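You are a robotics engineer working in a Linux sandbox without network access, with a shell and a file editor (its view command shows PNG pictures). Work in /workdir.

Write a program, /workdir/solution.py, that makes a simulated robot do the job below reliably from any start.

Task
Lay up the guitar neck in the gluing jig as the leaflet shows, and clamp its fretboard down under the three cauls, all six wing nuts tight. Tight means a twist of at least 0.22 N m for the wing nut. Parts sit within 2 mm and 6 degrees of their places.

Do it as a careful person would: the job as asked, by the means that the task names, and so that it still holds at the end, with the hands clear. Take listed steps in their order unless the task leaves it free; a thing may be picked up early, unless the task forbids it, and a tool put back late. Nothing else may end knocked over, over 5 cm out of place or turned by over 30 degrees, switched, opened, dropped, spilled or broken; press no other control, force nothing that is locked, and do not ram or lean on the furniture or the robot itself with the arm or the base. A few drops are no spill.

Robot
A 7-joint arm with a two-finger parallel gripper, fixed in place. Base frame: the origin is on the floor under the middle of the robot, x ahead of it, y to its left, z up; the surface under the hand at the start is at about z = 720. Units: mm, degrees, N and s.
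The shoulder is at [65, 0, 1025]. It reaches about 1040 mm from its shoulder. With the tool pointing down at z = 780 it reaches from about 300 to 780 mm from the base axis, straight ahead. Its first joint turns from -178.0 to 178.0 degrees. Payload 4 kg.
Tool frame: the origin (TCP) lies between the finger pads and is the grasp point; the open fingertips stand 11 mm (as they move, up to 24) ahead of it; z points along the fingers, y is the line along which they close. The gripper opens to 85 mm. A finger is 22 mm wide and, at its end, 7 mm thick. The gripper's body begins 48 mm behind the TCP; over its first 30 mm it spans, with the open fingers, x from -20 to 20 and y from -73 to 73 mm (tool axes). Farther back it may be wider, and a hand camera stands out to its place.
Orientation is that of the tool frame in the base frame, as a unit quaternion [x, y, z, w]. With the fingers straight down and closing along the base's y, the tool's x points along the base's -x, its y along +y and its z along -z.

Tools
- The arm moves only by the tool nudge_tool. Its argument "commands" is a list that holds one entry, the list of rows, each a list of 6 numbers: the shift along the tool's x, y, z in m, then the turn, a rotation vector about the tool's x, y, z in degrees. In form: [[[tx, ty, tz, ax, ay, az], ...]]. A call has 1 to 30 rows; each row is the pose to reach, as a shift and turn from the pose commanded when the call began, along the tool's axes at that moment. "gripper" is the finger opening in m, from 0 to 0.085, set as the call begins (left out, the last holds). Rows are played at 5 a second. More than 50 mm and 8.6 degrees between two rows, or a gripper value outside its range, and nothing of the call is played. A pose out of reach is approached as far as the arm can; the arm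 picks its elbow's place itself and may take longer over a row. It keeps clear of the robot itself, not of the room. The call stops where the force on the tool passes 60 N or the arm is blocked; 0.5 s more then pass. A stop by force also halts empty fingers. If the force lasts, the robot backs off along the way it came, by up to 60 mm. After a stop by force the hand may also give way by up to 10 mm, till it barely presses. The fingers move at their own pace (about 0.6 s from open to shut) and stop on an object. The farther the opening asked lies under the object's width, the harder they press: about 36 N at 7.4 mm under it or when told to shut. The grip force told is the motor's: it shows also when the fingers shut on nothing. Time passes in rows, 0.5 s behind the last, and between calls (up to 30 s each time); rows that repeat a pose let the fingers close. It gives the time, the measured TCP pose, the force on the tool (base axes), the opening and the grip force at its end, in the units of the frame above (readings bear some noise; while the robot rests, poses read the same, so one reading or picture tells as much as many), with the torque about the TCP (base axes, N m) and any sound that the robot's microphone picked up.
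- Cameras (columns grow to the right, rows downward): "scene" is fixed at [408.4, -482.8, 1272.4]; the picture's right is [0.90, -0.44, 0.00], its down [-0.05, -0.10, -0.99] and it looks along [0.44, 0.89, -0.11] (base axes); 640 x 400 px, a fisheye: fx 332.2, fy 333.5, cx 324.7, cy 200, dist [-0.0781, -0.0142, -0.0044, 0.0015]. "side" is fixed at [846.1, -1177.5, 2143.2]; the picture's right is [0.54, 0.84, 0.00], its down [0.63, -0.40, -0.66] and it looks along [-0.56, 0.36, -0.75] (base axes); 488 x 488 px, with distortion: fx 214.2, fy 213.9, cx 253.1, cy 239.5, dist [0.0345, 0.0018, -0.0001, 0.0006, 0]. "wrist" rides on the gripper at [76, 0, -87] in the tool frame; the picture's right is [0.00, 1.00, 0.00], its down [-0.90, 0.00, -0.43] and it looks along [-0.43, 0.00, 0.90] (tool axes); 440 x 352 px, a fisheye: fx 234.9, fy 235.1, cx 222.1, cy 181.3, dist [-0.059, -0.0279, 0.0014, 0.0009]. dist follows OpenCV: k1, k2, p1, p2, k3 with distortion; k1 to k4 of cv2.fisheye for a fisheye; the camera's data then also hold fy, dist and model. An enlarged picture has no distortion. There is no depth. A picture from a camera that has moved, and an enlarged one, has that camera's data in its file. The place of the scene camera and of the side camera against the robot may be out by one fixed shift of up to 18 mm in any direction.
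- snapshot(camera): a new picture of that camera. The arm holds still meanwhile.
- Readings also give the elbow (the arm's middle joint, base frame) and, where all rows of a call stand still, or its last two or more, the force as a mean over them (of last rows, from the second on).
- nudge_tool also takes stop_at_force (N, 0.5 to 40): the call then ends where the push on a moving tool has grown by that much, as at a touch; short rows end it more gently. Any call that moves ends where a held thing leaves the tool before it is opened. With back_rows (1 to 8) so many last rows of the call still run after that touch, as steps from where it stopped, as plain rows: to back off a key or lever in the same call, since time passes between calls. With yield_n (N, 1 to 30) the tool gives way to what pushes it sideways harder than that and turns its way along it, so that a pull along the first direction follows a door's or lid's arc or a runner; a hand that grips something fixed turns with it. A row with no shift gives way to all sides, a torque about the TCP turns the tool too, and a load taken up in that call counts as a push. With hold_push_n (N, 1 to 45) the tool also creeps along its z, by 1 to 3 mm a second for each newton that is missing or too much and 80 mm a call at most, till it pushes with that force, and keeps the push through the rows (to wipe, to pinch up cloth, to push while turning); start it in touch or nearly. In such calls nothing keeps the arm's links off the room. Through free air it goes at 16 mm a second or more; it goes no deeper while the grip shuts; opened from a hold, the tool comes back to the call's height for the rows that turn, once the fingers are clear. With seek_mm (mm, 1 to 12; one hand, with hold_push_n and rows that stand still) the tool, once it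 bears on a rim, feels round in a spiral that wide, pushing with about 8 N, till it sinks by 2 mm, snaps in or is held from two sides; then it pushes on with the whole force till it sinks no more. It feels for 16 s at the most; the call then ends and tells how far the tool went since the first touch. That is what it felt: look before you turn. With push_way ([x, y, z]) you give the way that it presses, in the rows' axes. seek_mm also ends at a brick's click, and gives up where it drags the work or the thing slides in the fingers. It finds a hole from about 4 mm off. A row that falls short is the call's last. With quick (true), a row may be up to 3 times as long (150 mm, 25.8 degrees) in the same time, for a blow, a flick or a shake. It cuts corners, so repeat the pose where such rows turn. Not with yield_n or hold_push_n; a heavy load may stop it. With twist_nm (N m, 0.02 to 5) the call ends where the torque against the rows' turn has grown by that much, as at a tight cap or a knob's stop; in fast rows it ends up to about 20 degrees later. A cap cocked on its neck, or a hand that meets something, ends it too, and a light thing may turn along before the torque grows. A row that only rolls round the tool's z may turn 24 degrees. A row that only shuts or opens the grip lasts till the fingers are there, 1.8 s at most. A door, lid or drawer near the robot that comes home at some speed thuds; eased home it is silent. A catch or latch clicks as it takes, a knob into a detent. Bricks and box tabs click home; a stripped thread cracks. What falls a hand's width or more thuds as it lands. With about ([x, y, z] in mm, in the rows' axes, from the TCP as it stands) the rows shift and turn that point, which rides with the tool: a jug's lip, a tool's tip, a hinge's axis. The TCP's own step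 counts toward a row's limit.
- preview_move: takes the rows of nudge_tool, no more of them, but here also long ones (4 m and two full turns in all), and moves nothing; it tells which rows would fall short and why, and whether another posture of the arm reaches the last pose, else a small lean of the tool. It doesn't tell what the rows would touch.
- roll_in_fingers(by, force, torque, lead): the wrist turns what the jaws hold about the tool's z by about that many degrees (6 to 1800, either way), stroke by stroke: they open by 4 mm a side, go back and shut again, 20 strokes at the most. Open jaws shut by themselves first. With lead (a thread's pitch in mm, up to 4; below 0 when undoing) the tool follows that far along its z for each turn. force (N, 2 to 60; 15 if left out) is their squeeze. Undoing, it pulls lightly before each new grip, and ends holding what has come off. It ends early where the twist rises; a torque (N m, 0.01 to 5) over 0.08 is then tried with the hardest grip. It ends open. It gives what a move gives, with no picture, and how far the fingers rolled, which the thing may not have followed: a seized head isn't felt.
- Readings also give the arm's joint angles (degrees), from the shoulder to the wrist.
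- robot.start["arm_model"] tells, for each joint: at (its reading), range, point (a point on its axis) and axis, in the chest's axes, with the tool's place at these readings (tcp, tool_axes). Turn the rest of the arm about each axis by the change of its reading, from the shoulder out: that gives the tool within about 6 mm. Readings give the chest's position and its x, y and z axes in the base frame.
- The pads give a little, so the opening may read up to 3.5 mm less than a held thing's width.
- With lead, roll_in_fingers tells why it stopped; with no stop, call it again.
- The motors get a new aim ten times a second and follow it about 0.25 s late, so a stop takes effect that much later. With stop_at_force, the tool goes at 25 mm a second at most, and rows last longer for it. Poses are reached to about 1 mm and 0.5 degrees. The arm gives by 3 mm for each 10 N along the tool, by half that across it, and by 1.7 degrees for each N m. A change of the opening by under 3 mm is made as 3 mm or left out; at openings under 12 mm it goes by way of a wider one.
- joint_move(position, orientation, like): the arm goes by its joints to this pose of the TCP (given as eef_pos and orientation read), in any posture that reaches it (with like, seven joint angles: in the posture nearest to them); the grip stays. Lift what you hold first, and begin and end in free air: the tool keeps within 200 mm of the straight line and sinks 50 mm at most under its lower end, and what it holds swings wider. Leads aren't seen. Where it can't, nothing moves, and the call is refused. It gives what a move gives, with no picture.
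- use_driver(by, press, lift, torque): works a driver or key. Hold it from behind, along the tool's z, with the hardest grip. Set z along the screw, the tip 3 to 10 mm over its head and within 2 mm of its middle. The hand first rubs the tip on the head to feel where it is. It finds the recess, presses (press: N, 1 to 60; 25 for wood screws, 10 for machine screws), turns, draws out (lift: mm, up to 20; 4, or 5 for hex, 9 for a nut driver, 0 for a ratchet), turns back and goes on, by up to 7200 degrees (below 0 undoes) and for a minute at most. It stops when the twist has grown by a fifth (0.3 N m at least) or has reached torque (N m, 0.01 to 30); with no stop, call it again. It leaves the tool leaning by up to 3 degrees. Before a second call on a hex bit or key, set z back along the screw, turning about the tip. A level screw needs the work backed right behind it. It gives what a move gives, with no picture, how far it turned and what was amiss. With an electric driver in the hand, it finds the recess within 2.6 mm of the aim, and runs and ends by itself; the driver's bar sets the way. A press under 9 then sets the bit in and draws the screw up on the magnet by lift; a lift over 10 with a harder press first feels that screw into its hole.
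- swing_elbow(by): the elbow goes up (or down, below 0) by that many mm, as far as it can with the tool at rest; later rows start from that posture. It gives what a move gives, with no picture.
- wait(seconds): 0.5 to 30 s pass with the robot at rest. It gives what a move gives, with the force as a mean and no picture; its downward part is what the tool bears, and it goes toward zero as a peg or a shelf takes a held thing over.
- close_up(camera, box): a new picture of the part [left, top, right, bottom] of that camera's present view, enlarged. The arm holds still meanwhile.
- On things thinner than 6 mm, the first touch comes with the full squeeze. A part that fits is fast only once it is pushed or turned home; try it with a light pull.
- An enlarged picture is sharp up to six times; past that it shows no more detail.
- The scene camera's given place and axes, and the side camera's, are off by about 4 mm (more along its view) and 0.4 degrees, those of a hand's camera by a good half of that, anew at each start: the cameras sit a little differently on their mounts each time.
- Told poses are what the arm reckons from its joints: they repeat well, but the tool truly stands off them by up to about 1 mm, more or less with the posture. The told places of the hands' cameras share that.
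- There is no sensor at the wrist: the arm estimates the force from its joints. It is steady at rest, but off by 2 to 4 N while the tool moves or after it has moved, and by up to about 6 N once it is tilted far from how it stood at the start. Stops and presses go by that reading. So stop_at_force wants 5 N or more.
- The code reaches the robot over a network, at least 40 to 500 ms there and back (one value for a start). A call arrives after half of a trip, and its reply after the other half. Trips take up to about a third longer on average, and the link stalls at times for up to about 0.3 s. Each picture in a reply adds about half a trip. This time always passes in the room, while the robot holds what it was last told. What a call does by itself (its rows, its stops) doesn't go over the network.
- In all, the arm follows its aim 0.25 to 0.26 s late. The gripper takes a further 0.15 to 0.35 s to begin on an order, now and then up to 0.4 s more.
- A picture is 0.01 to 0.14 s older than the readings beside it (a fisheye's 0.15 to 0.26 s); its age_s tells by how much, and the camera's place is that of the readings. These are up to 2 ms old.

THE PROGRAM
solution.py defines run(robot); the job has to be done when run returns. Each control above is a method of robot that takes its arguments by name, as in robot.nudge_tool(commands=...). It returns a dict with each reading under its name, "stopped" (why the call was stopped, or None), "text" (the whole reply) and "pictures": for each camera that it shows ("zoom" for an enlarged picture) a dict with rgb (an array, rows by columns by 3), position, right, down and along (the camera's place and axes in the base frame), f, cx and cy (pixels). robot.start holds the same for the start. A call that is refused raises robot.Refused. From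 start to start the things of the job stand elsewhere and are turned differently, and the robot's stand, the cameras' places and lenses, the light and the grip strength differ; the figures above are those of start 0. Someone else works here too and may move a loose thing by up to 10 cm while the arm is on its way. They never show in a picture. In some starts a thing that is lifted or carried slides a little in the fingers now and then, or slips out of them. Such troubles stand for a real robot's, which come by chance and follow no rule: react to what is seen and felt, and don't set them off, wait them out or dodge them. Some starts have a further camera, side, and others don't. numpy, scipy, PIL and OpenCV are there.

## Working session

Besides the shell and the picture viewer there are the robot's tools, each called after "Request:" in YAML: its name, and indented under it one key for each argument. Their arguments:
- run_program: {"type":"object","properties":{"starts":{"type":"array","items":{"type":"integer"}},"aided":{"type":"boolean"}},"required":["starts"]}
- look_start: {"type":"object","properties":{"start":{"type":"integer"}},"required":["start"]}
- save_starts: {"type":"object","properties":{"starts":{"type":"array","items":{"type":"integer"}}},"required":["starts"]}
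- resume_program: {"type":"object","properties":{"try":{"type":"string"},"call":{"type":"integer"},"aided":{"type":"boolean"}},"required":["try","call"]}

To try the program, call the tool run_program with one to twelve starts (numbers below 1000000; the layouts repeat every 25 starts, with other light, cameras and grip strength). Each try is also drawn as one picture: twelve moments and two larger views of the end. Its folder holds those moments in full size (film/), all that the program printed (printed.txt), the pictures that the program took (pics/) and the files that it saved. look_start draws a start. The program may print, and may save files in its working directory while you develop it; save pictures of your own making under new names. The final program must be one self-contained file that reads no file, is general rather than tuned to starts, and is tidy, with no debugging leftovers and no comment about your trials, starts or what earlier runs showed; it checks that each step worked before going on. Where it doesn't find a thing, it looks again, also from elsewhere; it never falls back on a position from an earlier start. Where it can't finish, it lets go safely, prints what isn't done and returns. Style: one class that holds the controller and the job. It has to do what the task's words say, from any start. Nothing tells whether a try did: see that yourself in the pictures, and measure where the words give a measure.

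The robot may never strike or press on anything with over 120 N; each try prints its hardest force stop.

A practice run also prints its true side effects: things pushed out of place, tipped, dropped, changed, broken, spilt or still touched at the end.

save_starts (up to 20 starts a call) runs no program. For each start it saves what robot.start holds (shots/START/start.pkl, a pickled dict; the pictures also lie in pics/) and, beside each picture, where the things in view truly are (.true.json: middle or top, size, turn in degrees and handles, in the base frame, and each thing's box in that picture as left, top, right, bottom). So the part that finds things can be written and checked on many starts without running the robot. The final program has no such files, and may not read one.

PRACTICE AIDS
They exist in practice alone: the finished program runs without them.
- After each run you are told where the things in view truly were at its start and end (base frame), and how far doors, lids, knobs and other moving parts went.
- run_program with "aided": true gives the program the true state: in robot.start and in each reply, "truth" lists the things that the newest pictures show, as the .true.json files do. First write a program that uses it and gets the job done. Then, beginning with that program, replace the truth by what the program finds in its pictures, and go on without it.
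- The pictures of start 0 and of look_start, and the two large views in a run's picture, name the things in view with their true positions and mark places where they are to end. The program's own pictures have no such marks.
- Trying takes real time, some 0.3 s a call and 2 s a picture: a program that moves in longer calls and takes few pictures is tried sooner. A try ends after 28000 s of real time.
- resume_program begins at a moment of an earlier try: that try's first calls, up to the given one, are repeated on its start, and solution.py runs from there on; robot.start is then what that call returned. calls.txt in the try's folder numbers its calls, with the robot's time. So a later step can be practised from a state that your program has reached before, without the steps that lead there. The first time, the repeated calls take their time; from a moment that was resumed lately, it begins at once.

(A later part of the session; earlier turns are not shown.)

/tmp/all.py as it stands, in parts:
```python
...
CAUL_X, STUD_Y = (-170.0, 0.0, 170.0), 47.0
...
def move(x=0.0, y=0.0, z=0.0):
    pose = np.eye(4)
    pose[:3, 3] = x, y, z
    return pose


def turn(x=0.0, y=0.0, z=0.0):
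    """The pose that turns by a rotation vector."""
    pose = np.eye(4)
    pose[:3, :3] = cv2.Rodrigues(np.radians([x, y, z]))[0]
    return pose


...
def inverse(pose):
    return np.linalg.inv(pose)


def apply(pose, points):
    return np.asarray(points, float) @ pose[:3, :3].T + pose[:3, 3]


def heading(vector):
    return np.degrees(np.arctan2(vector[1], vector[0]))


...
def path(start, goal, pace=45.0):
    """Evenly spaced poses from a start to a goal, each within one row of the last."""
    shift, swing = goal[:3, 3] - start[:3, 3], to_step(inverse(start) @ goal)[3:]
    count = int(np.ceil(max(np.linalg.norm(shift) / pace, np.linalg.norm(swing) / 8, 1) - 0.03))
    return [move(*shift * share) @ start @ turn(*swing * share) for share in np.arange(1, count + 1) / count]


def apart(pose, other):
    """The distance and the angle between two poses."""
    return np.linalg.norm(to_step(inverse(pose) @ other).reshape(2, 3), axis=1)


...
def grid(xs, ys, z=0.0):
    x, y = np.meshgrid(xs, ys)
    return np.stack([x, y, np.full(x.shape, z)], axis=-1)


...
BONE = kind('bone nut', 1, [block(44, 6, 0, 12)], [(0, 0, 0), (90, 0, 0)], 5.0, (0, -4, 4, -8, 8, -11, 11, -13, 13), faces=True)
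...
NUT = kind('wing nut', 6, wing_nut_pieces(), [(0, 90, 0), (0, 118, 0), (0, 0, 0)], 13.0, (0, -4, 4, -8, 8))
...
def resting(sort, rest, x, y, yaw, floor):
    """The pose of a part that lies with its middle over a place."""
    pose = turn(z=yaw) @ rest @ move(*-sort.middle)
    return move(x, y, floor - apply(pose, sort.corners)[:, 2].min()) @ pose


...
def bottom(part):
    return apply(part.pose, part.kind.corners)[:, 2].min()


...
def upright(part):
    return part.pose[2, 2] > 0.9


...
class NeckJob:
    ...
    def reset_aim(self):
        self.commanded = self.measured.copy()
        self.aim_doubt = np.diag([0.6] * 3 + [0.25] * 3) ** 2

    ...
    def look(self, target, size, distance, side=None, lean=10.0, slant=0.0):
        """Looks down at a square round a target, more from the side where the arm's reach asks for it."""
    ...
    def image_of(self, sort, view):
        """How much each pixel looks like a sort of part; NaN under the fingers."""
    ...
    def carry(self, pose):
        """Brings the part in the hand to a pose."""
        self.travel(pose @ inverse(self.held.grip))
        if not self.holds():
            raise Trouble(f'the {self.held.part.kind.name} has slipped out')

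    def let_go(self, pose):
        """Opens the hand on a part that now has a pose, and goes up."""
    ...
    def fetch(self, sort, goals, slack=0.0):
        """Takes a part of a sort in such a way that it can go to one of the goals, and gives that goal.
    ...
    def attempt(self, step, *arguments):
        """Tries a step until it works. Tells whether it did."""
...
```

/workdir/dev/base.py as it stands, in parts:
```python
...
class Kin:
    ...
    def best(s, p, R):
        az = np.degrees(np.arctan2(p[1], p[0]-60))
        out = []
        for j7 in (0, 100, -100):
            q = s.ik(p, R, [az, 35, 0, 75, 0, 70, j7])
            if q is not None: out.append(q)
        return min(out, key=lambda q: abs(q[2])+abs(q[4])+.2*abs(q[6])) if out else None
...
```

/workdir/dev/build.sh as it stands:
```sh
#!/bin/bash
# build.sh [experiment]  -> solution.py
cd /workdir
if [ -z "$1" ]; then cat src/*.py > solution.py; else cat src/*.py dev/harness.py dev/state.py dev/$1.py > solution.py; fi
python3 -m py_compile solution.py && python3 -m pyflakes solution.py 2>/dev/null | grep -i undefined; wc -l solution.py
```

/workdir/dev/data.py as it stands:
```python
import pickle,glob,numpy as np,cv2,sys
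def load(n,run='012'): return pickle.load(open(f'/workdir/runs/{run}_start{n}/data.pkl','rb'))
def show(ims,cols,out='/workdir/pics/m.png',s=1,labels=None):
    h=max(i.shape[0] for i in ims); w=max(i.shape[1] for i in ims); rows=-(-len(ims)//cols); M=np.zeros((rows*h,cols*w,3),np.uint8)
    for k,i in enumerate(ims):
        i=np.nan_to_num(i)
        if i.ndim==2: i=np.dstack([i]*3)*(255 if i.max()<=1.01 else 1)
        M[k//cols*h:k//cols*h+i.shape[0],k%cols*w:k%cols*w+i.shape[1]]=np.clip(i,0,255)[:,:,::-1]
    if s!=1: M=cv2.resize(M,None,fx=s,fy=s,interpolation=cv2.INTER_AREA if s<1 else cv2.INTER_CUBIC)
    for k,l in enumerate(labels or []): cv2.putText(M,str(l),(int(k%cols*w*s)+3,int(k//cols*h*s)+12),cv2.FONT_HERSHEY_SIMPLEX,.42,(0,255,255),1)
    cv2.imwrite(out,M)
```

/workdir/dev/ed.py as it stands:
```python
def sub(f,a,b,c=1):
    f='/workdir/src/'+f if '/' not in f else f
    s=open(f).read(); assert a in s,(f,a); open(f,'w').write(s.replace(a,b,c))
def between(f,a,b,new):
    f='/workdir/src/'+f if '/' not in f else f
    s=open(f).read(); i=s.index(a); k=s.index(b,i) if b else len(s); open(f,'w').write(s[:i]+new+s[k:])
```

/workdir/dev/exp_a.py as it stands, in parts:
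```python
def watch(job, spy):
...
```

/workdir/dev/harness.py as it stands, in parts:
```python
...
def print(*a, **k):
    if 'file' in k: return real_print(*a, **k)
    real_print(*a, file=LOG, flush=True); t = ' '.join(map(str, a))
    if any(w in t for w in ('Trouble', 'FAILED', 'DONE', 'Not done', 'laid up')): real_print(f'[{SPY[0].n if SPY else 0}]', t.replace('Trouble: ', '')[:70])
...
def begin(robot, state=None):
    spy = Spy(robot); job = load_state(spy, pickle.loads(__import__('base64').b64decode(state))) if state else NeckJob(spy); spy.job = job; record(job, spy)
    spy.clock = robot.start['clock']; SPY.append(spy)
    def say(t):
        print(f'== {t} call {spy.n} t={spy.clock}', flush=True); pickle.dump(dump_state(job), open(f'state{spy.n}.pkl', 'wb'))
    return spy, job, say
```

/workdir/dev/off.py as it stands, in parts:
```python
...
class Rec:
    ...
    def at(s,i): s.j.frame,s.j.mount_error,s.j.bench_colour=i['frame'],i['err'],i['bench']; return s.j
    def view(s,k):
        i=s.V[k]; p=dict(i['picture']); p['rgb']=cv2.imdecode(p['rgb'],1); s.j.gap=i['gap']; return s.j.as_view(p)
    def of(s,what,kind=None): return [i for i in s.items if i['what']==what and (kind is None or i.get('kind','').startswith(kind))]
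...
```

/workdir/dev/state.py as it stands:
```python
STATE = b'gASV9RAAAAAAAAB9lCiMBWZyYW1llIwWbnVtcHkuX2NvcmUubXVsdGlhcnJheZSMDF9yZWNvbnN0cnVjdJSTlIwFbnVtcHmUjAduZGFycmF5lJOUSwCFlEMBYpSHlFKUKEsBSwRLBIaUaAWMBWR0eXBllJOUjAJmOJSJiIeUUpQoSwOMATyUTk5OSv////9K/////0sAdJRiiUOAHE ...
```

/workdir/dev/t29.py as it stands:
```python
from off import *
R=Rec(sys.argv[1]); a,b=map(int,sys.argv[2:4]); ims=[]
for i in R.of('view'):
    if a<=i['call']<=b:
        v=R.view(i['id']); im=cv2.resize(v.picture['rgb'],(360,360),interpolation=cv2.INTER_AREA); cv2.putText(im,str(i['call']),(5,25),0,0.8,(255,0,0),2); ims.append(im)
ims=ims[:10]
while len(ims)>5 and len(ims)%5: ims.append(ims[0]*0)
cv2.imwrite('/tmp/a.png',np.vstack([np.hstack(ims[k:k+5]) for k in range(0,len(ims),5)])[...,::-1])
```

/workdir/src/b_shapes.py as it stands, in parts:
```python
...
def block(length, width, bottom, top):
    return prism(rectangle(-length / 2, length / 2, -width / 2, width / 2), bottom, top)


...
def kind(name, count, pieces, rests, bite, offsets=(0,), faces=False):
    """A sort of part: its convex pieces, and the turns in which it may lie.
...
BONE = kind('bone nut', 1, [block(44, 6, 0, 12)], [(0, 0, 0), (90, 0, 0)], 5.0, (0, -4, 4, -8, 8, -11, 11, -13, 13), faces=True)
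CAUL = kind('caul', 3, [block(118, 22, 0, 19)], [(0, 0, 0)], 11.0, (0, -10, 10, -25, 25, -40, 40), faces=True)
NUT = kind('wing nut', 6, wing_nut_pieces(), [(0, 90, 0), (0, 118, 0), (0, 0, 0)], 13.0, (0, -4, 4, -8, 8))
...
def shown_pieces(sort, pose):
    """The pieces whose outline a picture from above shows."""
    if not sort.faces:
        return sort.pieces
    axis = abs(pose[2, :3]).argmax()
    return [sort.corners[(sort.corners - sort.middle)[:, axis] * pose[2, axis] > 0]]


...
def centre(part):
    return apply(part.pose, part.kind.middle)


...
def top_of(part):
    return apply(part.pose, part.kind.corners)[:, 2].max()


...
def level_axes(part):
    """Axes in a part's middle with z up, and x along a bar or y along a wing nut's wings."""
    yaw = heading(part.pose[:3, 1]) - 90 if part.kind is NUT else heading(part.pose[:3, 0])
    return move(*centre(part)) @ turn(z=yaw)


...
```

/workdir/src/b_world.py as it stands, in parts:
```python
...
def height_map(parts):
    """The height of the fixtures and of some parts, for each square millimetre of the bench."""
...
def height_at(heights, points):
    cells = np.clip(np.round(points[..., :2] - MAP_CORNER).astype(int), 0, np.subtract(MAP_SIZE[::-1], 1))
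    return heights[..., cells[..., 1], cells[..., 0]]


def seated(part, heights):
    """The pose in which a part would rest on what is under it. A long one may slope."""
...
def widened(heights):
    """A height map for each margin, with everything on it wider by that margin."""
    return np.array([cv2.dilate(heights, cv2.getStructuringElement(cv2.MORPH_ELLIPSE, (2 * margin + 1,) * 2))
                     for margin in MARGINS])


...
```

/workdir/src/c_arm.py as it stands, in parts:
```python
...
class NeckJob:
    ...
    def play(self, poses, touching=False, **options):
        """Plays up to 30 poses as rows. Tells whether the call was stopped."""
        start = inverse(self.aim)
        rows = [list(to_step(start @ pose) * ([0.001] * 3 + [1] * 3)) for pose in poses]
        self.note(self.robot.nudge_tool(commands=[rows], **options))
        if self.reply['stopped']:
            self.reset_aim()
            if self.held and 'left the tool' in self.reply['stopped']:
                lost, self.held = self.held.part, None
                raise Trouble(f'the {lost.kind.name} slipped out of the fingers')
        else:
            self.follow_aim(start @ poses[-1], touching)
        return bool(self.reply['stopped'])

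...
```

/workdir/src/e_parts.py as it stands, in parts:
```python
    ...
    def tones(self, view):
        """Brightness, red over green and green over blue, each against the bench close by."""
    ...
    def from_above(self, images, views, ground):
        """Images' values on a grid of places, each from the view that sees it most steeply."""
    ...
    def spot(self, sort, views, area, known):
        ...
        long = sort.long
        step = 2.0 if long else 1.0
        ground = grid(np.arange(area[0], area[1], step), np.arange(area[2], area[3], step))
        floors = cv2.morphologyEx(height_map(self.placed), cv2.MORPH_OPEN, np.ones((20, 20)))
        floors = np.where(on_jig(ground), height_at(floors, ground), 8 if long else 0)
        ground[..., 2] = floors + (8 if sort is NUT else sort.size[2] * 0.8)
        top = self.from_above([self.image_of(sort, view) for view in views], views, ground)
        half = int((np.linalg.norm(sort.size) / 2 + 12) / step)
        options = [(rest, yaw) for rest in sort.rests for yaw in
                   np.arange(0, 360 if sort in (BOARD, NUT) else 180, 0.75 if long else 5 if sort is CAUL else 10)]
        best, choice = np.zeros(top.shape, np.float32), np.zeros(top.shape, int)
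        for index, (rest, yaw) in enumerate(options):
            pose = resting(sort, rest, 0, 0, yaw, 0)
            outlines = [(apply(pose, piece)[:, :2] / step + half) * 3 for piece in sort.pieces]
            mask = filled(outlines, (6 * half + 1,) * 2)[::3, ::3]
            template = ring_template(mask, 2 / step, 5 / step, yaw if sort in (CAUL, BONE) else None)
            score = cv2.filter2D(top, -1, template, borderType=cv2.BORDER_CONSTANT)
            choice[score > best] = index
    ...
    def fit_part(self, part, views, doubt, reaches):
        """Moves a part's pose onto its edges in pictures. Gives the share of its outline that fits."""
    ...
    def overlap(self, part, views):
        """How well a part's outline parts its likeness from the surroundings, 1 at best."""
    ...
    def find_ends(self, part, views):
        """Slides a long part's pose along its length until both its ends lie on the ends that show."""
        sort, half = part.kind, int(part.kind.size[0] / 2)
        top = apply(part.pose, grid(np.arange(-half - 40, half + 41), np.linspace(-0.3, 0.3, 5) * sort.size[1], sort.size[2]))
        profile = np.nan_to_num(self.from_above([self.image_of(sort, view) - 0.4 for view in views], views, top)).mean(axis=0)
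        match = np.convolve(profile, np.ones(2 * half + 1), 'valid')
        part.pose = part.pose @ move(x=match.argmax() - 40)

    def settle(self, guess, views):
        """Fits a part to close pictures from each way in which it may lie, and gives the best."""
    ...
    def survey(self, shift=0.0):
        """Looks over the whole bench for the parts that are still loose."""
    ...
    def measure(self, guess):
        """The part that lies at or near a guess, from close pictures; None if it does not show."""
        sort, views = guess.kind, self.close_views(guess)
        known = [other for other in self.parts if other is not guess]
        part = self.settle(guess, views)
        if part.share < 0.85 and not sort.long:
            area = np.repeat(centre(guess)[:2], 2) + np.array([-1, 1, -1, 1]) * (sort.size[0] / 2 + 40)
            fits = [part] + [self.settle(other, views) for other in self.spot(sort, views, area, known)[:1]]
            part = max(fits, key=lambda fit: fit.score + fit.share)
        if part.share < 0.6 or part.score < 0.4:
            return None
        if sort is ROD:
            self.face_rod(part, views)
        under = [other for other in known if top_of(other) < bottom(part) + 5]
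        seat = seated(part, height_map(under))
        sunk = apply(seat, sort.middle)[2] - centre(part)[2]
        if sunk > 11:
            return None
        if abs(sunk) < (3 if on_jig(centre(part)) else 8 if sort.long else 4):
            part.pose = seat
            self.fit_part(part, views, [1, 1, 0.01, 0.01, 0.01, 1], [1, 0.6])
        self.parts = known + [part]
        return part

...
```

View /tmp/a.png

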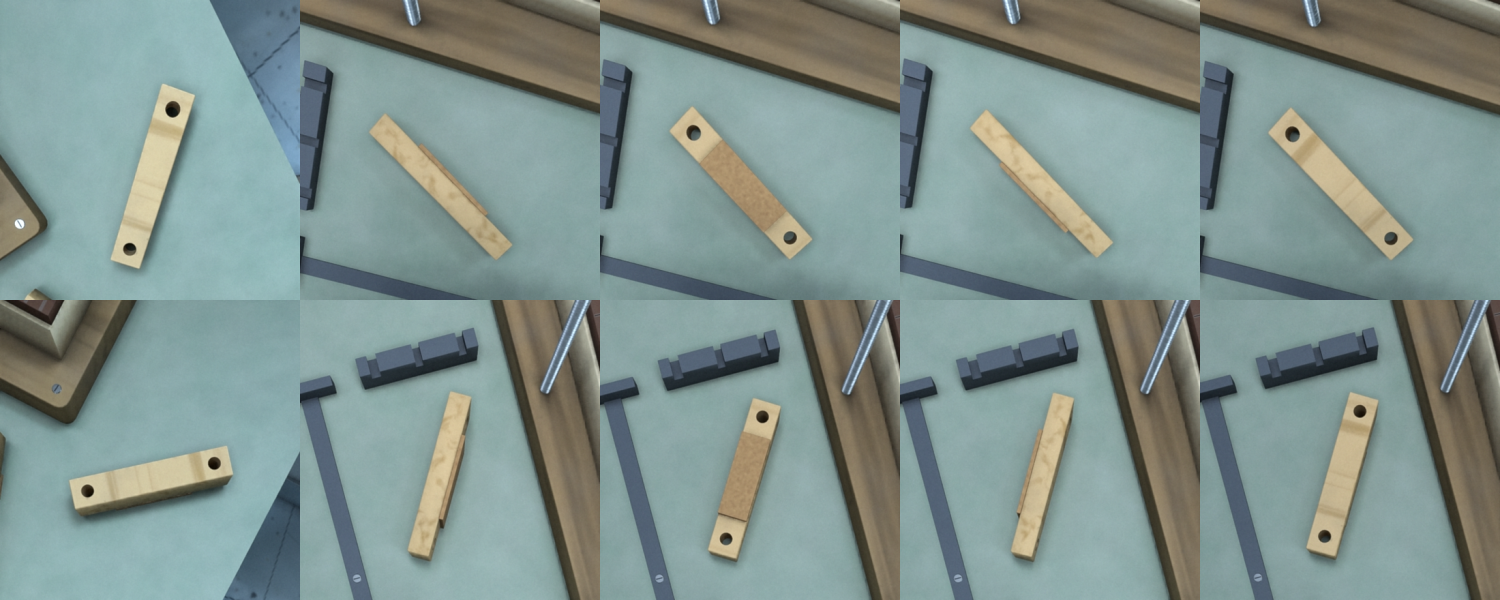

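```bash
cd /workdir; python3 - <<'E'
import sys; sys.path.insert(0,'dev')
from ed import *
sub('b_shapes.py',"""CAUL = kind('caul', 3, [block(118, 22, 0, 19)], [(0, 0, 0)], 11.0, (0, -10, 10, -25, 25, -40, 40), faces=True)""",
"""CAUL = kind('caul', 3, [block(118, 22, 3, 19), block(64, 22, 0, 3)], [(0, 0, 0), (90, 0, 0), (-90, 0, 0), (180, 0, 0)], 11.0,
            (0, -10, 10, -25, 25, -40, 40), faces=True)""")
sub('b_shapes.py',"""    return [sort.corners[(sort.corners - sort.middle)[:, axis] * pose[2, axis] > 0]]
""","""    up = np.eye(3)[axis] * np.sign(pose[2, axis])
    faces = [piece[piece @ up > (sort.corners @ up).max() - 4] for piece in sort.pieces]
    return [face for face in faces if len(face)]
""")
sub('e_parts.py',"for rest in sort.rests for yaw in\n","for rest in sort.rests[:1 if sort is CAUL else None] for yaw in\n")
E
cat > dev/t33.py <<'E'
from off import *
def feats(j,p,V):
    out=[]
    for k in range(3):
        im=[v.tones[k].astype(np.float32) for v in V]
        z=top_of(p); ax=level_axes(p); ax[2,3]=z
        mid=j.from_above(im,V,apply(ax,grid(np.arange(-27,28.),np.arange(-5,6.))))
        end=j.from_above(im,V,apply(ax,grid(np.r_[-57:-53,54:58,-41:-37,38:42].astype(float),np.arange(-5,6.),-1.5)))
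        hole=j.from_above(im,V,apply(ax,grid(np.r_[-48:-45,46:49].astype(float),np.arange(-1,2.))))
        out+=[np.median(mid)-np.median(end),np.median(hole)-np.median(end)]
    return np.array(out)
for run in sys.argv[1:]:
    R=Rec(run); last=None
    for s in R.of('settle','caul'):
        if s['views']==last: continue
        last=s['views']; j=R.at(s); V=[R.view(k) for k in s['views']]
        rests=CAUL.rests; res=[]
        for r in rests:
            CAUL.rests=[r]; res.append(j.settle(SimpleNamespace(kind=CAUL,pose=s['result'] if s['share']>0.6 else s['pose']),V))
        CAUL.rests=rests
        b=max(res,key=lambda p:p.share+p.score)
        print(run[4:],s['call'],np.array([p.share+p.score for p in res]),np.array([centre(p)[2] for p in res]).round(0),feats(j,b,V))
E
cd dev; python3 t33.py 033_start25 027_start2{6,7,9} 027_start3{0,1,2,3,4,5}
```

```text
start25 5 [1.89 1.14 1.15 1.69] [ 9.  8.  8. 12.] [ 0.02 -1.99  0.   -0.14  0.01 -0.02]
start25 22 [1.43 1.24 1.88 1.28] [13. 10. 10. 14.] [ 0.09 -0.05 -0.01  0.02 -0.01  0.04]
start25 38 [1.59 0.98 0.84 1.76] [6. 7. 3. 9.] [-0.21 -0.86  0.07 -0.18  0.05 -0.18]
start25 54 [1.06 1.85 1.42 1.13] [12. 11. 11. 15.] [ 0.04 -0.04 -0.    0.02 -0.02  0.02]
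start25 70 [1.88 1.11 1.12 1.85] [ 9.  6.  6. 12.] [ 0.05 -0.84 -0.   -0.21  0.   -0.19]
start26 181 [1.88 1.12 1.13 1.85] [ 9.  8.  8. 13.] [ 0.02 -1.59  0.    0.    0.    0.02]
start26 229 [1.86 1.15 1.15 1.86] [10.  9.  9. 12.] [ 0.01 -1.46 -0.01  0.07  0.    0.06]
start26 392 [1.84 1.08 1.14 1.81] [ 9.  6.  6. 13.] [ 0.01 -1.51  0.   -0.    0.   -0.02]
start26 541 [0.12 0.13 0.13 0.18] [12.  7.  8.  4.] [ 0.24  0.28  0.09  0.01  0.01 -0.04]
start26 561 [1.74 1.09 1.08 1.61] [ 6.  4.  5. 11.] [-0.06 -1.61  0.03 -0.05  0.03  0.07]
start26 702 [0.1  0.13 0.12 0.18] [15.  9.  7.  7.] [ 0.23  0.29  0.12  0.02  0.01 -0.04]
start26 722 [0.12 0.12 0.11 0.18] [10. 10. 11. 10.] [ 0.26  0.29  0.11  0.02  0.01 -0.04]
start26 726 [1.85 1.11 1.1  1.82] [ 9.  6.  6. 12.] [-0.07 -1.66  0.03 -0.04  0.03  0.01]
start26 897 [0.13 0.11 0.11 0.18] [15. 11. 10.  3.] [ 0.16  0.27  0.12  0.01  0.01 -0.03]
start26 917 [0.12 0.12 0.11 0.18] [13.  9.  8.  5.] [ 0.26  0.29  0.1   0.01  0.01 -0.04]
start26 921 [1.84 1.12 1.09 1.79] [ 9.  6.  6. 12.] [-0.07 -1.69  0.03 -0.04  0.02  0.02]
start26 1083 [0.12 0.12 0.12 0.19] [10.  9.  8.  5.] [ 0.24  0.3   0.11  0.01  0.01 -0.04]
start26 1103 [0.1  0.11 0.1  0.08] [13. 11. 12. 13.] [-0.09  0.02  0.54  0.28  0.   -0.01]
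start26 1107 [1.75 1.11 1.12 1.7 ] [ 7.  5.  5. 12.] [-0.07 -1.71  0.04 -0.06  0.03 -0.  ]
start26 1277 [0.11 0.11 0.11 0.1 ] [16. 13. 13. 11.] [-0.08  0.03  0.55  0.27  0.   -0.01]
start26 1297 [0.13 0.13 0.1  0.19] [13. 11. 12.  0.] [ 0.11  0.02  0.16  0.07  0.01 -0.01]
start26 1301 [1.78 1.08 1.09 1.74] [ 6.  4.  4. 10.] [-0.06 -1.73  0.03 -0.1   0.03 -0.01]
start27 375 [1.76 1.08 1.1  1.55] [ 7.  6.  6. 10.] [-0.02 -1.57  0.02 -0.09  0.03 -0.03]
start27 393 [1.82 1.1  1.11 1.6 ] [10.  9.  8. 12.] [ 0.01 -1.53 -0.   -0.05  0.    0.01]
start27 411 [1.88 1.13 1.12 1.69] [ 9.  7.  7. 12.] [ 0.   -1.27  0.   -0.2   0.   -0.13]
start29 240 [1.89 1.08 1.05 1.88] [ 8.  5.  6. 12.] [ 0.02 -1.59 -0.01 -0.13  0.   -0.14]
start29 259 [1.81 1.04 1.11 1.63] [ 7.  5.  5. 10.] [ 0.02 -1.7   0.   -0.05  0.01  0.02]
start29 277 [1.89 1.19 1.05 1.88] [ 8. 10.  7. 11.] [-0.05 -1.62  0.02 -0.16  0.02 -0.09]
start30 294 [1.59 1.07 1.08 1.41] [ 8.  7.  7. 12.] [-0.02 -1.96 -0.02  0.18 -0.01  0.13]
start30 312 [1.85 1.03 1.1  1.81] [ 9.  7.  6. 12.] [ 0.03 -1.85 -0.    0.07  0.    0.04]
start30 330 [1.69 0.97 1.04 1.69] [ 9.  7.  7. 12.] [-0.04 -2.02  0.06  0.22  0.04  0.11]
start30 357 [1.63 1.16 1.17 1.43] [18. 17. 16. 13.] [-0.03 -2.34  0.05  0.35  0.03  0.14]
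start31 176 [1.77 1.1  1.12 1.68] [ 9.  8.  7. 12.] [-0.08 -1.64  0.03 -0.08  0.04 -0.05]
start31 194 [1.87 1.15 1.14 1.68] [10.  9.  9. 13.] [-0.01 -1.58  0.   -0.11  0.   -0.08]
start31 212 [1.86 1.12 1.08 1.84] [11.  8.  8. 14.] [ 0.01 -1.69 -0.   -0.07 -0.   -0.03]
start32 188 [1.73 1.11 1.07 1.76] [ 4.  5.  5. 12.] [-0.08 -2.33  0.03  0.11  0.02  0.19]
start32 206 [1.81 1.12 1.14 1.59] [ 8.  6.  7. 11.] [ 0.03 -1.79  0.   -0.13  0.   -0.  ]
start32 224 [1.78 1.1  1.12 1.78] [ 9.  6.  6. 13.] [ 0.02 -2.23  0.    0.12  0.    0.08]
start33 359 [1.88 1.13 1.12 1.69] [ 9.  8.  8. 12.] [ 0.03 -1.75  0.   -0.1   0.01 -0.04]
start33 377 [1.79 1.12 1.09 1.57] [ 8.  7.  6. 11.] [-0.02 -1.7   0.   -0.13  0.01 -0.04]
start33 395 [1.86 1.13 1.12 1.66] [10.  8.  7. 13.] [-0.1  -1.91  0.01 -0.09  0.04  0.  ]
start34 265 [1.82 1.12 1.12 1.82] [ 9.  5.  5. 12.] [-0.   -1.72 -0.01  0.    0.   -0.  ]
start34 284 [1.81 1.1  1.11 1.62] [ 9.  7.  7. 11.] [-0.03 -1.5   0.03 -0.    0.03 -0.01]
start34 302 [1.86 1.12 1.13 1.66] [ 9.  7.  7. 12.] [ 0.01 -1.57  0.   -0.03  0.   -0.03]
start35 459 [1.82 1.05 1.05 1.79] [5. 3. 4. 9.] [ 0.02 -1.88  0.   -0.1   0.    0.03]
start35 478 [1.76 1.08 1.12 1.7 ] [ 6.  4.  4. 10.] [-0.05 -1.89  0.02 -0.13  0.03 -0.02]
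start35 496 [1.87 1.14 1.12 1.68] [ 8.  7.  6. 12.] [-0.01 -1.58 -0.01 -0.13 -0.   -0.08]
start35 523 [1.88 1.04 1.1  1.88] [ 8.  5.  5. 11.] [ 0.03 -1.61 -0.01 -0.12 -0.   -0.09]
```

```bash
cd /workdir; cat > dev/t33.py <<'E'
from off import *
def feats(j,p,V):
    im=[(v.tones[0]-v.tones[1]-v.tones[2]).astype(np.float32) for v in V]
    ax=level_axes(p); ax[2,3]=top_of(p)
    mid=j.from_above(im,V,apply(ax,grid(np.arange(-29,30.),np.arange(-6,7.)))).mean(0)
    end=j.from_above(im,V,apply(ax,grid(np.r_[-57:-35,36:58].astype(float),np.array([-8,-7,7,8.]),-1.5))).mean(0)
    return np.array([np.median(mid)-np.median(end),np.percentile(mid,80)-np.percentile(end,60),np.percentile(mid,90)-np.median(end)])
A=[]
for run in sys.argv[1:]:
    R=Rec(run); last=None
    for s in R.of('settle','caul'):
        if s['views']==last or s['share']<0.6: continue
        last=s['views']; j=R.at(s); V=[R.view(k) for k in s['views']]; [j.image_of(CAUL,v) for v in V]
        f=feats(j,SimpleNamespace(kind=CAUL,pose=s['result']),V)
        if run[:3]=='033': print(s['call'],f)
        else: A.append(f)
A=np.array(A); print(len(A),A.min(0),np.percentile(A,5,axis=0),A.mean(0),A.std(0))
E
cd dev; python3 t33.py 033_start25 $(ls ../runs | grep '^02[67]')
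```

```text
5 [0.01 0.01 0.02]
22 [-0.02 -0.01  0.01]
38 [-0.35 -0.34 -0.33]
54 [-0.03 -0.02 -0.01]
70 [0.03 0.03 0.04]
65 [-0.11 -0.02 -0.01] [-0.09 -0.01  0.  ] [-0.01  0.03  0.05] [0.04 0.02 0.03]
```

```bash
cd /workdir; python3 - <<'E'
import sys; sys.path.insert(0,'dev')
from ed import *
between('b_world.py','def seated(','def widened(','''def seated(part, heights):
    """The pose in which a part would rest on what is under it. A bar or a caul may slope."""
    sort, axes, pose = part.kind, level_axes(part), part.pose
    rest = max(sort.rests, key=lambda rest: rest[2, :3] @ pose[2, :3])
    if sort.long or sort is CAUL:
        along = np.arange(3, sort.size[0] - 2) - sort.size[0] / 2
        profile = height_at(heights, apply(axes, grid(along, np.array([-0.2, 0.2]) * sort.size[1]))).max(axis=0)
        slopes = np.linspace(-1, 1, 501) * (0.25 if sort.long else 0.6)
        levels = (profile - slopes[:, None] * along).max(axis=1)
        slope = turn(y=-heading((1, slopes[levels.argmin()])))
        return move(z=levels.min() - axes[2, 3]) @ axes @ slope @ resting(sort, rest, 0, 0, 0, 0)
    if sort is not NUT or upright(part):
        pose = axes @ rest @ move(*-sort.middle)
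    skin = apply(pose, sort.skin)
    return move(z=np.percentile(height_at(heights, skin) - skin[:, 2], 99.5)) @ pose


''')
between('e_parts.py','    def settle(','    def survey(','''    def shows_cork(self, caul, views):
        """Whether the middle of a caul's upper face is darker and browner than its ends."""
        images = [(light - red - yellow).astype(np.float32) for light, red, yellow in (view.tones for view in views)]
        face = caul.pose @ move(*CAUL.middle) @ move(z=8 * caul.pose[2, 2].round())
        middle, ends = (self.from_above(images, views, apply(face, grid(xs, np.array([-8, -7, 7, 8])))).mean(axis=0)
                        for xs in (np.arange(-29, 30), np.r_[-57:-35, 36:58]))
        return np.percentile(middle, 90) < np.median(ends) - 0.15

    def ways_to_lie(self, guess):
        sort, (x, y, _), yaw = guess.kind, centre(guess), heading(level_axes(guess)[:3, 0])
        for rest in sort.rests:
            for flip in (0, 180) if sort is NUT and rest[2, 2] < 0.9 else (0,):
                pose = resting(sort, rest, x, y, yaw + flip, bottom(guess))
                yield pose
                if sort is CAUL:
                    seat = seated(SimpleNamespace(kind=sort, pose=pose), height_map(self.placed))
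                    if (apart(seat, pose) > 4).any():
                        yield seat

    def settle(self, guess, views):
        """Fits a part to close pictures from each way in which it may lie, and gives the best."""
        sort, fits = guess.kind, []
        for pose in self.ways_to_lie(guess):
            part = SimpleNamespace(kind=sort, pose=pose, placed=False)
            if sort is NUT:
                self.fit_part(part, views, [4, 4, 2, 5, 3, 10], [3, 2, 1.5])
                part.share = self.fit_part(part, views, [4, 4, 3, 10, 8, 10], [1.5, 1, 0.7, 0.6])
            else:
                self.fit_part(part, views, [8, 3, 3, 0.01, 5 if sort is CAUL else 0.01, 3],
                              [6, 4, 2] if sort.long else [5, 3, 2] if sort is CAUL else [3, 2])
                if sort.long:
                    self.find_ends(part, views)
                part.share = self.fit_part(part, views, [2, 2, 2, 0.3, 1, 1], [1.5, 1, 0.7, 0.6])
            wrong_way_up = sort is CAUL and abs(pose[2, 2]) > 0.5 and self.shows_cork(part, views) != (pose[2, 2] < 0)
            part.score = 0 if wrong_way_up else self.overlap(part, views)
            fits.append(part)
        return max(fits, key=lambda part: part.score + part.share)

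''')
E
cat > dev/t34.py <<'E'
from off import *
for run in sys.argv[1:]:
    R=Rec(run); last=None; out=[]
    for s in R.of('settle','caul'):
        if s['views']==last: continue
        last=s['views']; j=R.at(s); V=[R.view(k) for k in s['views']]; j.parts=[]
        p=j.settle(SimpleNamespace(kind=CAUL,pose=s['pose']),V)
        out.append(f"{s['call']}: r{heading(p.pose[2,[2,1]]):.0f} p{np.degrees(np.arcsin(p.pose[2,0])):.1f} z{centre(p)[2]:.0f} {p.share:.2f}/{s['share']:.2f} {p.score:.2f}")
    print(run,' | '.join(out))
E
cd dev; time python3 t34.py 033_start25 $(ls ../runs | grep '^027')
```

```text
033_start25 5: r-0 p-0.0 z9 1.00/1.00 0.89 | 22: r-90 p0.2 z10 0.98/0.72 0.90 | 38: r-180 p-0.0 z9 1.00/0.84 0.76 | 54: r90 p-0.4 z11 0.95/0.54 0.90 | 70: r-0 p0.1 z9 0.99/0.99 0.89
027_start25 222: r-0 p0.1 z9 1.00/1.00 0.88 | 240: r0 p0.5 z8 1.00/1.00 0.89 | 258: r0 p-0.0 z9 0.97/0.97 0.87
027_start26 181: r0 p-0.6 z9 0.99/0.99 0.89 | 229: r0 p-1.0 z10 0.99/0.99 0.87 | 392: r0 p-0.3 z9 0.97/0.97 0.87 | 541: r90 p12.9 z7 0.07/0.05 0.07 | 561: r0 p0.7 z6 0.91/0.91 0.83 | 702: r90 p12.4 z7 0.07/0.04 0.07 | 722: r90 p15.1 z10 0.06/0.05 0.07 | 726: r0 p-0.2 z9 1.00/1.00 0.85 | 897: r90 p15.0 z9 0.07/0.07 0.07 | 917: r90 p13.1 z7 0.08/0.06 0.07 | 921: r0 p0.0 z9 0.98/0.98 0.85 | 1083: r90 p9.1 z3 0.07/0.06 0.07 | 1103: r89 p15.8 z11 0.06/0.04 0.07 | 1107: r0 p-0.3 z7 0.92/0.92 0.84 | 1277: r89 p15.6 z10 0.08/0.04 0.07 | 1297: r90 p13.7 z8 0.08/0.06 0.07 | 1301: r0 p0.3 z6 0.93/0.94 0.84
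027_start27 375: r0 p-0.1 z7 0.92/0.92 0.84 | 393: r0 p-0.5 z10 0.97/0.96 0.86 | 411: r0 p-0.1 z9 1.00/1.00 0.88
027_start28 
027_start29 240: r-0 p0.4 z8 0.99/0.99 0.89 | 259: r-0 p0.2 z7 0.93/0.92 0.88 | 277: r-0 p-0.5 z8 1.00/1.00 0.89
027_start30 294: r-0 p-0.1 z8 0.96/0.97 0.63 | 312: r0 p-0.6 z9 0.96/0.96 0.90 | 330: r0 p-0.7 z9 1.00/1.00 0.69 | 357: r-0 p-1.3 z18 0.89/0.89 0.74
027_start31 176: r0 p0.1 z9 0.91/0.91 0.86 | 194: r0 p0.0 z10 1.00/1.00 0.87 | 212: r-0 p0.3 z11 1.00/1.00 0.86
027_start32 188: r0 p1.9 z4 0.91/0.91 0.82 | 206: r0 p-0.1 z8 0.93/0.93 0.88 | 224: r-0 p-0.2 z9 1.00/1.00 0.78
027_start33 359: r0 p-0.3 z9 1.00/1.00 0.88 | 377: r0 p-0.4 z8 0.92/0.92 0.88 | 395: r-0 p0.0 z10 1.00/1.00 0.86
027_start34 265: r0 p-0.1 z9 1.00/1.00 0.82 | 284: r0 p-0.2 z9 1.00/1.00 0.81 | 302: r0 p-0.2 z9 1.00/1.00 0.86
027_start35 459: r-0 p1.4 z5 0.95/0.96 0.86 | 478: r-0 p0.1 z6 0.92/0.92 0.85 | 496: r-0 p-0.1 z8 0.99/0.99 0.87 | 523: r-0 p0.2 z8 1.00/1.00 0.88
027_start36 
real	0m16.223s
user	0m15.568s
sys	0m0.233s
```

```bash
cd /workdir; python3 - <<'E'
import sys; sys.path.insert(0,'dev')
from ed import *
sub('e_parts.py',"else 8 if sort.long else 4):","else 4 if sort in (NUT, BONE) else 8):")
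E
cat > dev/exp_g.py <<'E'
def run(robot):
    spy, job, say = begin(robot, STATE); job.reset_aim(); watch(job, spy)
    def report():
        print('DONE', [(apply(inverse(job.frame), t['centre']).round().astype(int).tolist(), t['tilt']) for t in spy.truth if 'caul' in t['name']])
    try:
        for (x, y, z, yaw, roll), X in zip(((-85, -62, 50, 75, 0), (80, -50, 60, 30, 35), (-280, -75, 85, 100, 45)), CAUL_X):
            goals = [move(x, y, z) @ turn(z=yaw + f) @ turn(x=r) for f in (0, 180) for r in (roll, -roll)]
            goal = job.fetch(CAUL, goals, 3); job.carry(goal); job.let_go(goal)
            job.look((x, y, 30), 200, 260); report(); job.surveyed = False
            print('DONE', job.attempt(job.lay_caul, X)); say('caul')
        for x in (-170, 170): job.look((x, 0, 60), 260, 300); report()
    except Exception: traceback.print_exc(file=__import__('sys').stdout)
E
dev/build.sh exp_g
```

```text
1730 solution.py
```

Request:
resume_program:
  try: "027_start25"
  call: 217
  aided: true

```text
start 25: the program crashed; ended at 454 s after 0 calls; force stops 0; side effects: none; picture: runs/034_start25/film.png
truly, at the start (base frame, mm): truss rod middle [316.0, 358.0, 733.0], turned -45.0 degrees; carbon strip middle [340.0, 382.0, 733.0], turned -45.0 degrees; carbon strip middle [364.0, 407.0, 733.0], turned -45.0 degrees; slotted fretboard middle [277.0, 319.0, 731.0], turned -45.0 degrees; bone nut middle [574.0, 91.0, 726.0], turned -114.0 degrees; cork-faced caul middle [554.0, 14.0, 729.0], turned 42.0 degrees; cork-faced caul middle [536.0, 155.0, 729.0], turned -26.0 degrees; cork-faced caul middle [668.0, 133.0, 729.0], turned 85.0 degrees; wing nut middle [216.0, 589.0, 727.0], turned -43.0 degrees; wing nut middle [186.0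, 574.0, 727.0], turned -74.0 degrees; wing nut middle [9.0, 744.0, 727.0], turned -24.0 degrees; wing nut middle [48.0, 678.0, 727.0], turned -17.0 degrees; wing nut middle [-15.0, 605.0, 727.0], turned -32.0 degrees; wing nut middle [137.0, 751.0, 727.0], turned 84.0 degrees
truly, at the end (base frame, mm): slotted fretboard middle [491.0, 416.0, 763.0], turned -45.0 degrees; bone nut middle [325.0, 579.0, 763.0], turned -45.0 degrees; cork-faced caul middle [554.0, 14.0, 729.0], turned 42.0 degrees; cork-faced caul middle [536.0, 155.0, 729.0], turned -26.0 degrees; cork-faced caul middle [668.0, 133.0, 729.0], turned 85.0 degrees; wing nut middle [216.0, 589.0, 727.0], turned -43.0 degrees; wing nut middle [186.0, 574.0, 727.0], turned -74.0 degrees; wing nut middle [9.0, 744.0, 727.0], turned -24.0 degrees; wing nut middle [48.0, 678.0, 727.0], turned -17.0 degrees; wing nut middle [-15.0, 605.0, 727.0], turned -32.0 degrees; wing nut middle [137.0, 751.0, 727.0], turned 84.0 degrees; leaflet middle [576.0, 630.0, 853.0], turned -41.0 degrees
Traceback (most recent call last):
  File "solution.py", line 1720, in run
    spy, job, say = begin(robot, STATE); job.reset_aim(); watch(job, spy)
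                                                          ^^^^^
NameError: name 'watch' is not defined. Did you mean: 'path'?
```

```bash
cd /workdir; sed -i 's/; watch(job, spy)//' dev/exp_g.py; dev/build.sh exp_g
```

```text
1730 solution.py
```

Request:
resume_program:
  try: "027_start25"
  call: 217
  aided: true

```text
start 25: the program ran to its end; ended at 883 s after 214 calls; force stops 0; side effects: none; picture: runs/035_start25/film.png
truly, at the start (base frame, mm): truss rod middle [316.0, 358.0, 733.0], turned -45.0 degrees; carbon strip middle [340.0, 382.0, 733.0], turned -45.0 degrees; carbon strip middle [364.0, 407.0, 733.0], turned -45.0 degrees; slotted fretboard middle [277.0, 319.0, 731.0], turned -45.0 degrees; bone nut middle [574.0, 91.0, 726.0], turned -114.0 degrees; cork-faced caul middle [554.0, 14.0, 729.0], turned 42.0 degrees; cork-faced caul middle [536.0, 155.0, 729.0], turned -26.0 degrees; cork-faced caul middle [668.0, 133.0, 729.0], turned 85.0 degrees; wing nut middle [216.0, 589.0, 727.0], turned -43.0 degrees; wing nut middle [186.0, 574.0, 727.0], turned -74.0 degrees; wing nut middle [9.0, 744.0, 727.0], turned -24.0 degrees; wing nut middle [48.0, 678.0, 727.0], turned -17.0 degrees; wing nut middle [-15.0, 605.0, 727.0], turned -32.0 degrees; wing nut middle [137.0, 751.0, 727.0], turned 84.0 degrees
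truly, at the end (base frame, mm): slotted fretboard middle [491.0, 416.0, 763.0], turned -45.0 degrees; bone nut middle [336.0, 589.0, 763.0], turned -45.0 degrees; cork-faced caul middle [485.0, 421.0, 775.0], turned -45.0 degrees; cork-faced caul middle [365.0, 541.0, 779.0], turned -46.0 degrees; cork-faced caul middle [606.0, 301.0, 775.0], turned 135.0 degrees; wing nut middle [216.0, 589.0, 727.0], turned -43.0 degrees; wing nut middle [186.0, 574.0, 727.0], turned -74.0 degrees; wing nut middle [9.0, 744.0, 727.0], turned -24.0 degrees; wing nut middle [48.0, 678.0, 727.0], turned -17.0 degrees; wing nut middle [-15.0, 605.0, 727.0], turned -32.0 degrees; wing nut middle [137.0, 751.0, 727.0], turned 84.0 degrees; leaflet middle [576.0, 630.0, 853.0], turned -41.0 degrees
truly, parts that move: tool box lid turns from 0 (shut) to 105 (open) degrees: -0 at the start, -0 to -0 on the way, -0 at the end; right tool box catch turns from 0 (shut) to 100 (open) degrees: -0 at the start, -0 to -0 on the way, -0 at the end
[15] DONE [([336, -239, 10], 0), ([224, -152, 9], 0), ([-90, -66, 32], 27)]
[48] DONE True
[63] DONE [([105, -127, 18], 172), ([-170, 0, 55], 0), ([-90, -66, 32], 27)
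[129] DONE True
[146] DONE [([0, 0, 55], 0), ([-170, 0, 55], 0), ([-227, -88, 25], 97)]
[210] DONE True
[212] DONE [([0, 0, 55], 0), ([-170, 0, 59], 7), ([170, 0, 55], 0)]
[214] DONE [([0, 0, 55], 0), ([-170, 0, 59], 7), ([170, 0, 55], 0)]
```

```bash
cd /workdir; cat runs/035_start25/log.txt | cut -c1-150; awk '$1>=129 && $1<=182' runs/035_start25/moves.txt | grep -v close_up | sed 's/nudge_tool//; s/commands//; s/T \[[^]]*\]//' | cut -c1-170
```

```text
  [5] settle caul at [333.5 -74.3   8.3] tilt 0 share 1.00 score 0.89
DONE [([336, -239, 10], 0), ([224, -152, 9], 0), ([-90, -66, 32], 27)]
  [35] settle caul at [ 224.2 -151.9    9.8] tilt 1 share 1.00 score 0.89
   feel [64.8]
DONE True
== caul call 48 t=545.0
  [52] settle caul at [ 336.9 -238.5    8.7] tilt 0 share 0.98 score 0.88
DONE [([105, -127, 18], 172), ([-170, 0, 55], 0), ([-90, -66, 32], 27)]
  [83] settle caul at [ 105.9 -126.7   16.7] tilt 172 share 0.99 score 0.78
  [98] settle caul at [ -19.5 -137.     8.9] tilt 90 share 0.92 score 0.88
  [116] settle caul at [ -21.6 -135.2    8.3] tilt 0 share 0.96 score 0.87
   feel [64.8]
DONE True
== caul call 129 t=709.9
  [134] settle caul at [-92.2 -75.1  27.7] tilt 23 share 0.56 score 0.66
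  [134] settle caul at [-87.8 -66.5  31.7] tilt 23 share 0.68 score 0.74
DONE [([0, 0, 55], 0), ([-170, 0, 55], 0), ([-227, -88, 25], 97)]
  [166] settle caul at [-226.5  -87.4   24.8] tilt 91 share 0.87 score 0.84
  [181] settle caul at [ -32.9 -127.6   10.9] tilt 90 share 0.10 score 0.19
  [181] settle caul at [ -38.8 -121.7   10.3] tilt 90 share 0.98 score 0.89
  [197] settle caul at [-127.7 -135.5    7.2] tilt 0 share 0.92 score 0.87
   feel [64.9]
DONE True
== caul call 210 t=876.7
DONE [([0, 0, 55], 0), ([-170, 0, 59], 7), ([170, 0, 55], 0)]
DONE [([0, 0, 55], 0), ([-170, 0, 59], 7), ([170, 0, 55], 0)]
129 709.9  {'': 3} p [-0.3, 0.0, 105.7] F [1.0, 2.7, 0.4]  gap 0.0 26.3 [43, 51, -4, 69, 3, 60, -2] None []
130 712.5  {'': 7, 'gripper': 0.085} p [-84.6, -128.1, 135.0] F [0.5, 1.2, 0.6]  gap 85.2 0.0 [50, 30, -7, 107, 6, 33, -5] None ['mean force: [-0.09, 1.22, 0.44]']
132 715.8  {'': 12, 'gripper': 0.085} p [24.4, -112.5, 102.4] F [-0.7, 1.6, 0.5]  gap 85.2 0.0 [0, 48, -42, 100, 8, 38, 78] None []
133 718.0 swing_elbow {'by': 200} p [24.0, -112.3, 102.6] F [0.4, 0.7, -0.3]  gap 85.2 0.0 [20, 41, -10, 101, -28, 42, 110] None ['out of reach, approached as far as the 
135 723.7  {'': 17, 'gripper': np.float64(0.03600004060240496)} p [-88.8, -67.5, 90.9] F [-0.5, 0.8, -0.5]  gap 35.5 0.0 [71, 47, 29, 86, -27, 54, -15] None []
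137 726.2  {'': 6, 'stop_at_force': 12} p [-87.4, -66.3, 59.4] F [-1.7, 0.7, 0.1]  gap 35.5 0.1 [70, 50, 28, 87, -28, 50, -15] None ['mean force: [-1.67, 0.8, -0.11]']
138 727.4  {'': 1, 'gripper': np.float64(0.011999999999949764)} p [-87.4, -66.2, 59.6] F [-1.6, 1.1, 0.2]  gap 22.1 28.9 [70, 50, 28, 87, -28, 50, -15] None ['mean force:
139 728.8  {'': 4} p [-87.8, -66.2, 84.4] F [0.7, 1.9, 0.1]  gap 22.1 28.9 [71, 48, 30, 86, -28, 54, -15] None []
140 735.4  {'': 30} p [-295.7, -89.2, 107.9] F [0.6, 0.3, -0.4]  gap 22.1 29.0 [98, 59, 2, 71, 46, 71, 116] None []
141 736.6  {'': 3} p [-302.9, -90.4, 110.0] F [-0.7, 0.3, -0.3]  gap 22.1 29.1 [99, 60, 2, 71, 49, 72, 121] None ['mean force: [-0.8, 0.31, -0.33]']
142 738.0  {'': 1, 'gripper': 0.0261} p [-303.0, -90.4, 110.2] F [-0.7, 0.3, 0.1]  gap 25.9 0.1 [99, 60, 2, 71, 49, 72, 121] None ['mean force: [-0.72, 0.33, -0.06]']
143 740.2  {'': 8} p [-314.8, -99.9, 122.9] F [0.9, 0.8, -1.4]  gap 25.9 0.0 [100, 59, 1, 70, 48, 74, 121] None []
144 741.6  {'': 4} p [-314.7, -100.1, 157.8] F [0.9, 0.3, -1.2]  gap 25.9 0.1 [100, 56, 1, 70, 48, 77, 124] None []
145 748.3  {'': 27, 'gripper': 0.085} p [-251.7, -126.0, 191.1] F [0.6, 1.7, -1.1]  gap 85.2 0.1 [85, 31, 18, 93, -14, 48, 12] None ['mean force: [0.56, 1.81, -1.18]']
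147 752.3  {'': 16, 'gripper': 0.085} p [289.9, -68.7, 240.5] F [0.1, 1.6, -0.5]  gap 85.2 0.0 [26, 39, 25, 70, -24, 68, 46] None ['mean force: [-0.07, 1.37, -0.14]']
149 755.0  {'': 10, 'gripper': 0.085} p [9.9, -68.7, 241.4] F [-0.8, 1.3, -1.0]  gap 85.2 0.0 [62, 28, 29, 89, -18, 57, 16] None ['mean force: [-0.84, 1.53, -0.63]']
151 757.7  {'': 9, 'gripper': 0.085} p [-250.1, -68.6, 241.5] F [0.5, 0.9, 0.1]  gap 85.2 0.0 [88, 36, 29, 76, -15, 62, -15] None ['mean force: [-0.16, 1.4, 0.35]']
153 760.3  {'': 9, 'gripper': 0.085} p [-510.0, -41.8, 229.5] F [-0.9, 0.3, -1.1]  gap 85.2 0.1 [105, 58, 34, 40, -11, 68, -42] None ['mean force: [-1.2, 1.33, -0.32]']
155 762.7  {'': 8, 'gripper': 0.085} p [-509.6, -258.9, 241.4] F [0.4, 0.8, 1.0]  gap 85.2 0.1 [116, 42, 21, 64, -6, 71, -54] None ['mean force: [0.27, 0.46, 0.7]']
157 766.2  {'': 9, 'gripper': 0.085} p [-249.9, -258.5, 241.1] F [0.1, 1.2, 0.0]  gap 85.2 0.0 [82, 15, -5, 106, 10, 51, -47] None ['mean force: [0.15, 0.75, -0.06]']
159 768.8  {'': 9, 'gripper': 0.085} p [10.8, -217.5, 247.6] F [-0.3, 0.7, 0.5]  gap 85.2 0.0 [45, 15, 3, 105, -1, 61, 4] None ['mean force: [0.37, 0.57, 0.73]']
161 771.6  {'': 10, 'gripper': 0.085} p [290.4, -258.6, 241.6] F [0.3, 2.3, 0.7]  gap 85.2 0.0 [9, 19, 13, 101, -14, 55, 56] None ['mean force: [0.43, 2.0, 0.54]']
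163 781.0  {'': 15, 'gripper': 0.085} p [-205.0, -145.5, 134.7] F [0.7, 1.7, -0.1]  gap 85.2 0.0 [70, 32, 1, 104, -1, 35, 2] None ['mean force: [0.72, 1.99, 0.1]']
165 784.2  {'': 12, 'gripper': 0.085} p [-103.6, -103.9, 102.0] F [-1.0, -0.7, 0.8]  gap 85.2 0.0 [21, 47, -33, 97, -2, 39, 87] None []
167 791.0  {'': 23, 'gripper': np.float64(0.03300000259628033)} p [-226.6, -87.8, 85.4] F [0.4, 1.5, 0.5]  gap 32.9 0.1 [71, 50, 13, 78, -21, 58, -57] None []
169 793.5  {'': 6, 'stop_at_force': 12} p [-227.6, -87.2, 53.5] F [1.6, 1.5, 0.5]  gap 32.9 0.1 [71, 52, 12, 79, -22, 55, -56] None ['mean force: [1.57, 1.61, 0.42]']
170 794.7  {'': 1, 'gripper': np.float64(0.00899999999999987)} p [-227.5, -87.2, 53.6] F [1.9, 1.8, 0.6]  gap 19.2 26.8 [71, 52, 13, 79, -22, 54, -57] None ['mean force: 
171 796.1  {'': 4} p [-228.3, -88.2, 77.8] F [-2.7, 1.4, -2.7]  gap 18.7 25.9 [72, 50, 14, 78, -22, 58, -56] None []
172 800.6  {'': 19} p [-5.0, -148.8, 53.1] F [-1.4, 0.4, 0.0]  gap 18.7 26.4 [-6, 59, -23, 123, -91, 36, 79] None []
173 803.2  {'': 10, 'stop_at_force': 18.0} p [-7.6, -147.4, 37.6] F [-5.1, 0.8, 13.7]  gap 19.9 27.5 [-6, 63, -22, 123, -93, 37, 85] None ['mean force: [-5.47, 0.63, 13.8
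174 804.2  {'': 2} p [-4.8, -147.6, 39.9] F [-1.6, 1.0, 3.6]  gap 19.9 27.5 [-6, 62, -22, 123, -92, 37, 83] None []
175 805.7  {'': 1, 'gripper': 0.023899999999999998} p [-5.5, -148.1, 38.0] F [-0.9, 0.7, -0.2]  gap 23.5 0.0 [-6, 62, -22, 123, -92, 36, 82] None ['mean force: [-1.14, 0.
176 807.9  {'': 8} p [8.2, -158.6, 49.1] F [-1.2, 0.7, -0.4]  gap 23.5 0.1 [-8, 60, -22, 123, -88, 37, 78] None []
177 809.3  {'': 4} p [7.9, -158.7, 84.1] F [-1.6, 1.4, 0.2]  gap 23.5 0.0 [-9, 54, -23, 124, -84, 38, 71] None []
178 813.2  {'': 16, 'gripper': 0.085} p [-21.6, -188.9, 140.1] F [0.1, 1.3, -0.9]  gap 84.7 0.1 [50, 23, 4, 119, -4, 28, 4] None ['mean force: [0.19, 1.14, -0.79]']
180 816.5  {'': 12, 'gripper': 0.085} p [87.4, -186.7, 106.9] F [0.0, 0.9, 0.9]  gap 84.7 0.0 [-8, 40, -32, 112, -10, 34, 98] None []
182 821.7  {'': 15, 'gripper': np.float64(0.033000055840110544)} p [-38.5, -121.8, 71.8] F [0.7, 0.3, 0.1]  gap 33.1 0.1 [30, 46, -31, 98, 32, 45, 114] None []
```

```bash
cd /workdir/dev; python3 t29.py 035_start25 130 147; cp /tmp/a.png /tmp/b.png;  python3 t29.py 035_start25 163 176
```

```text
(no output)
```

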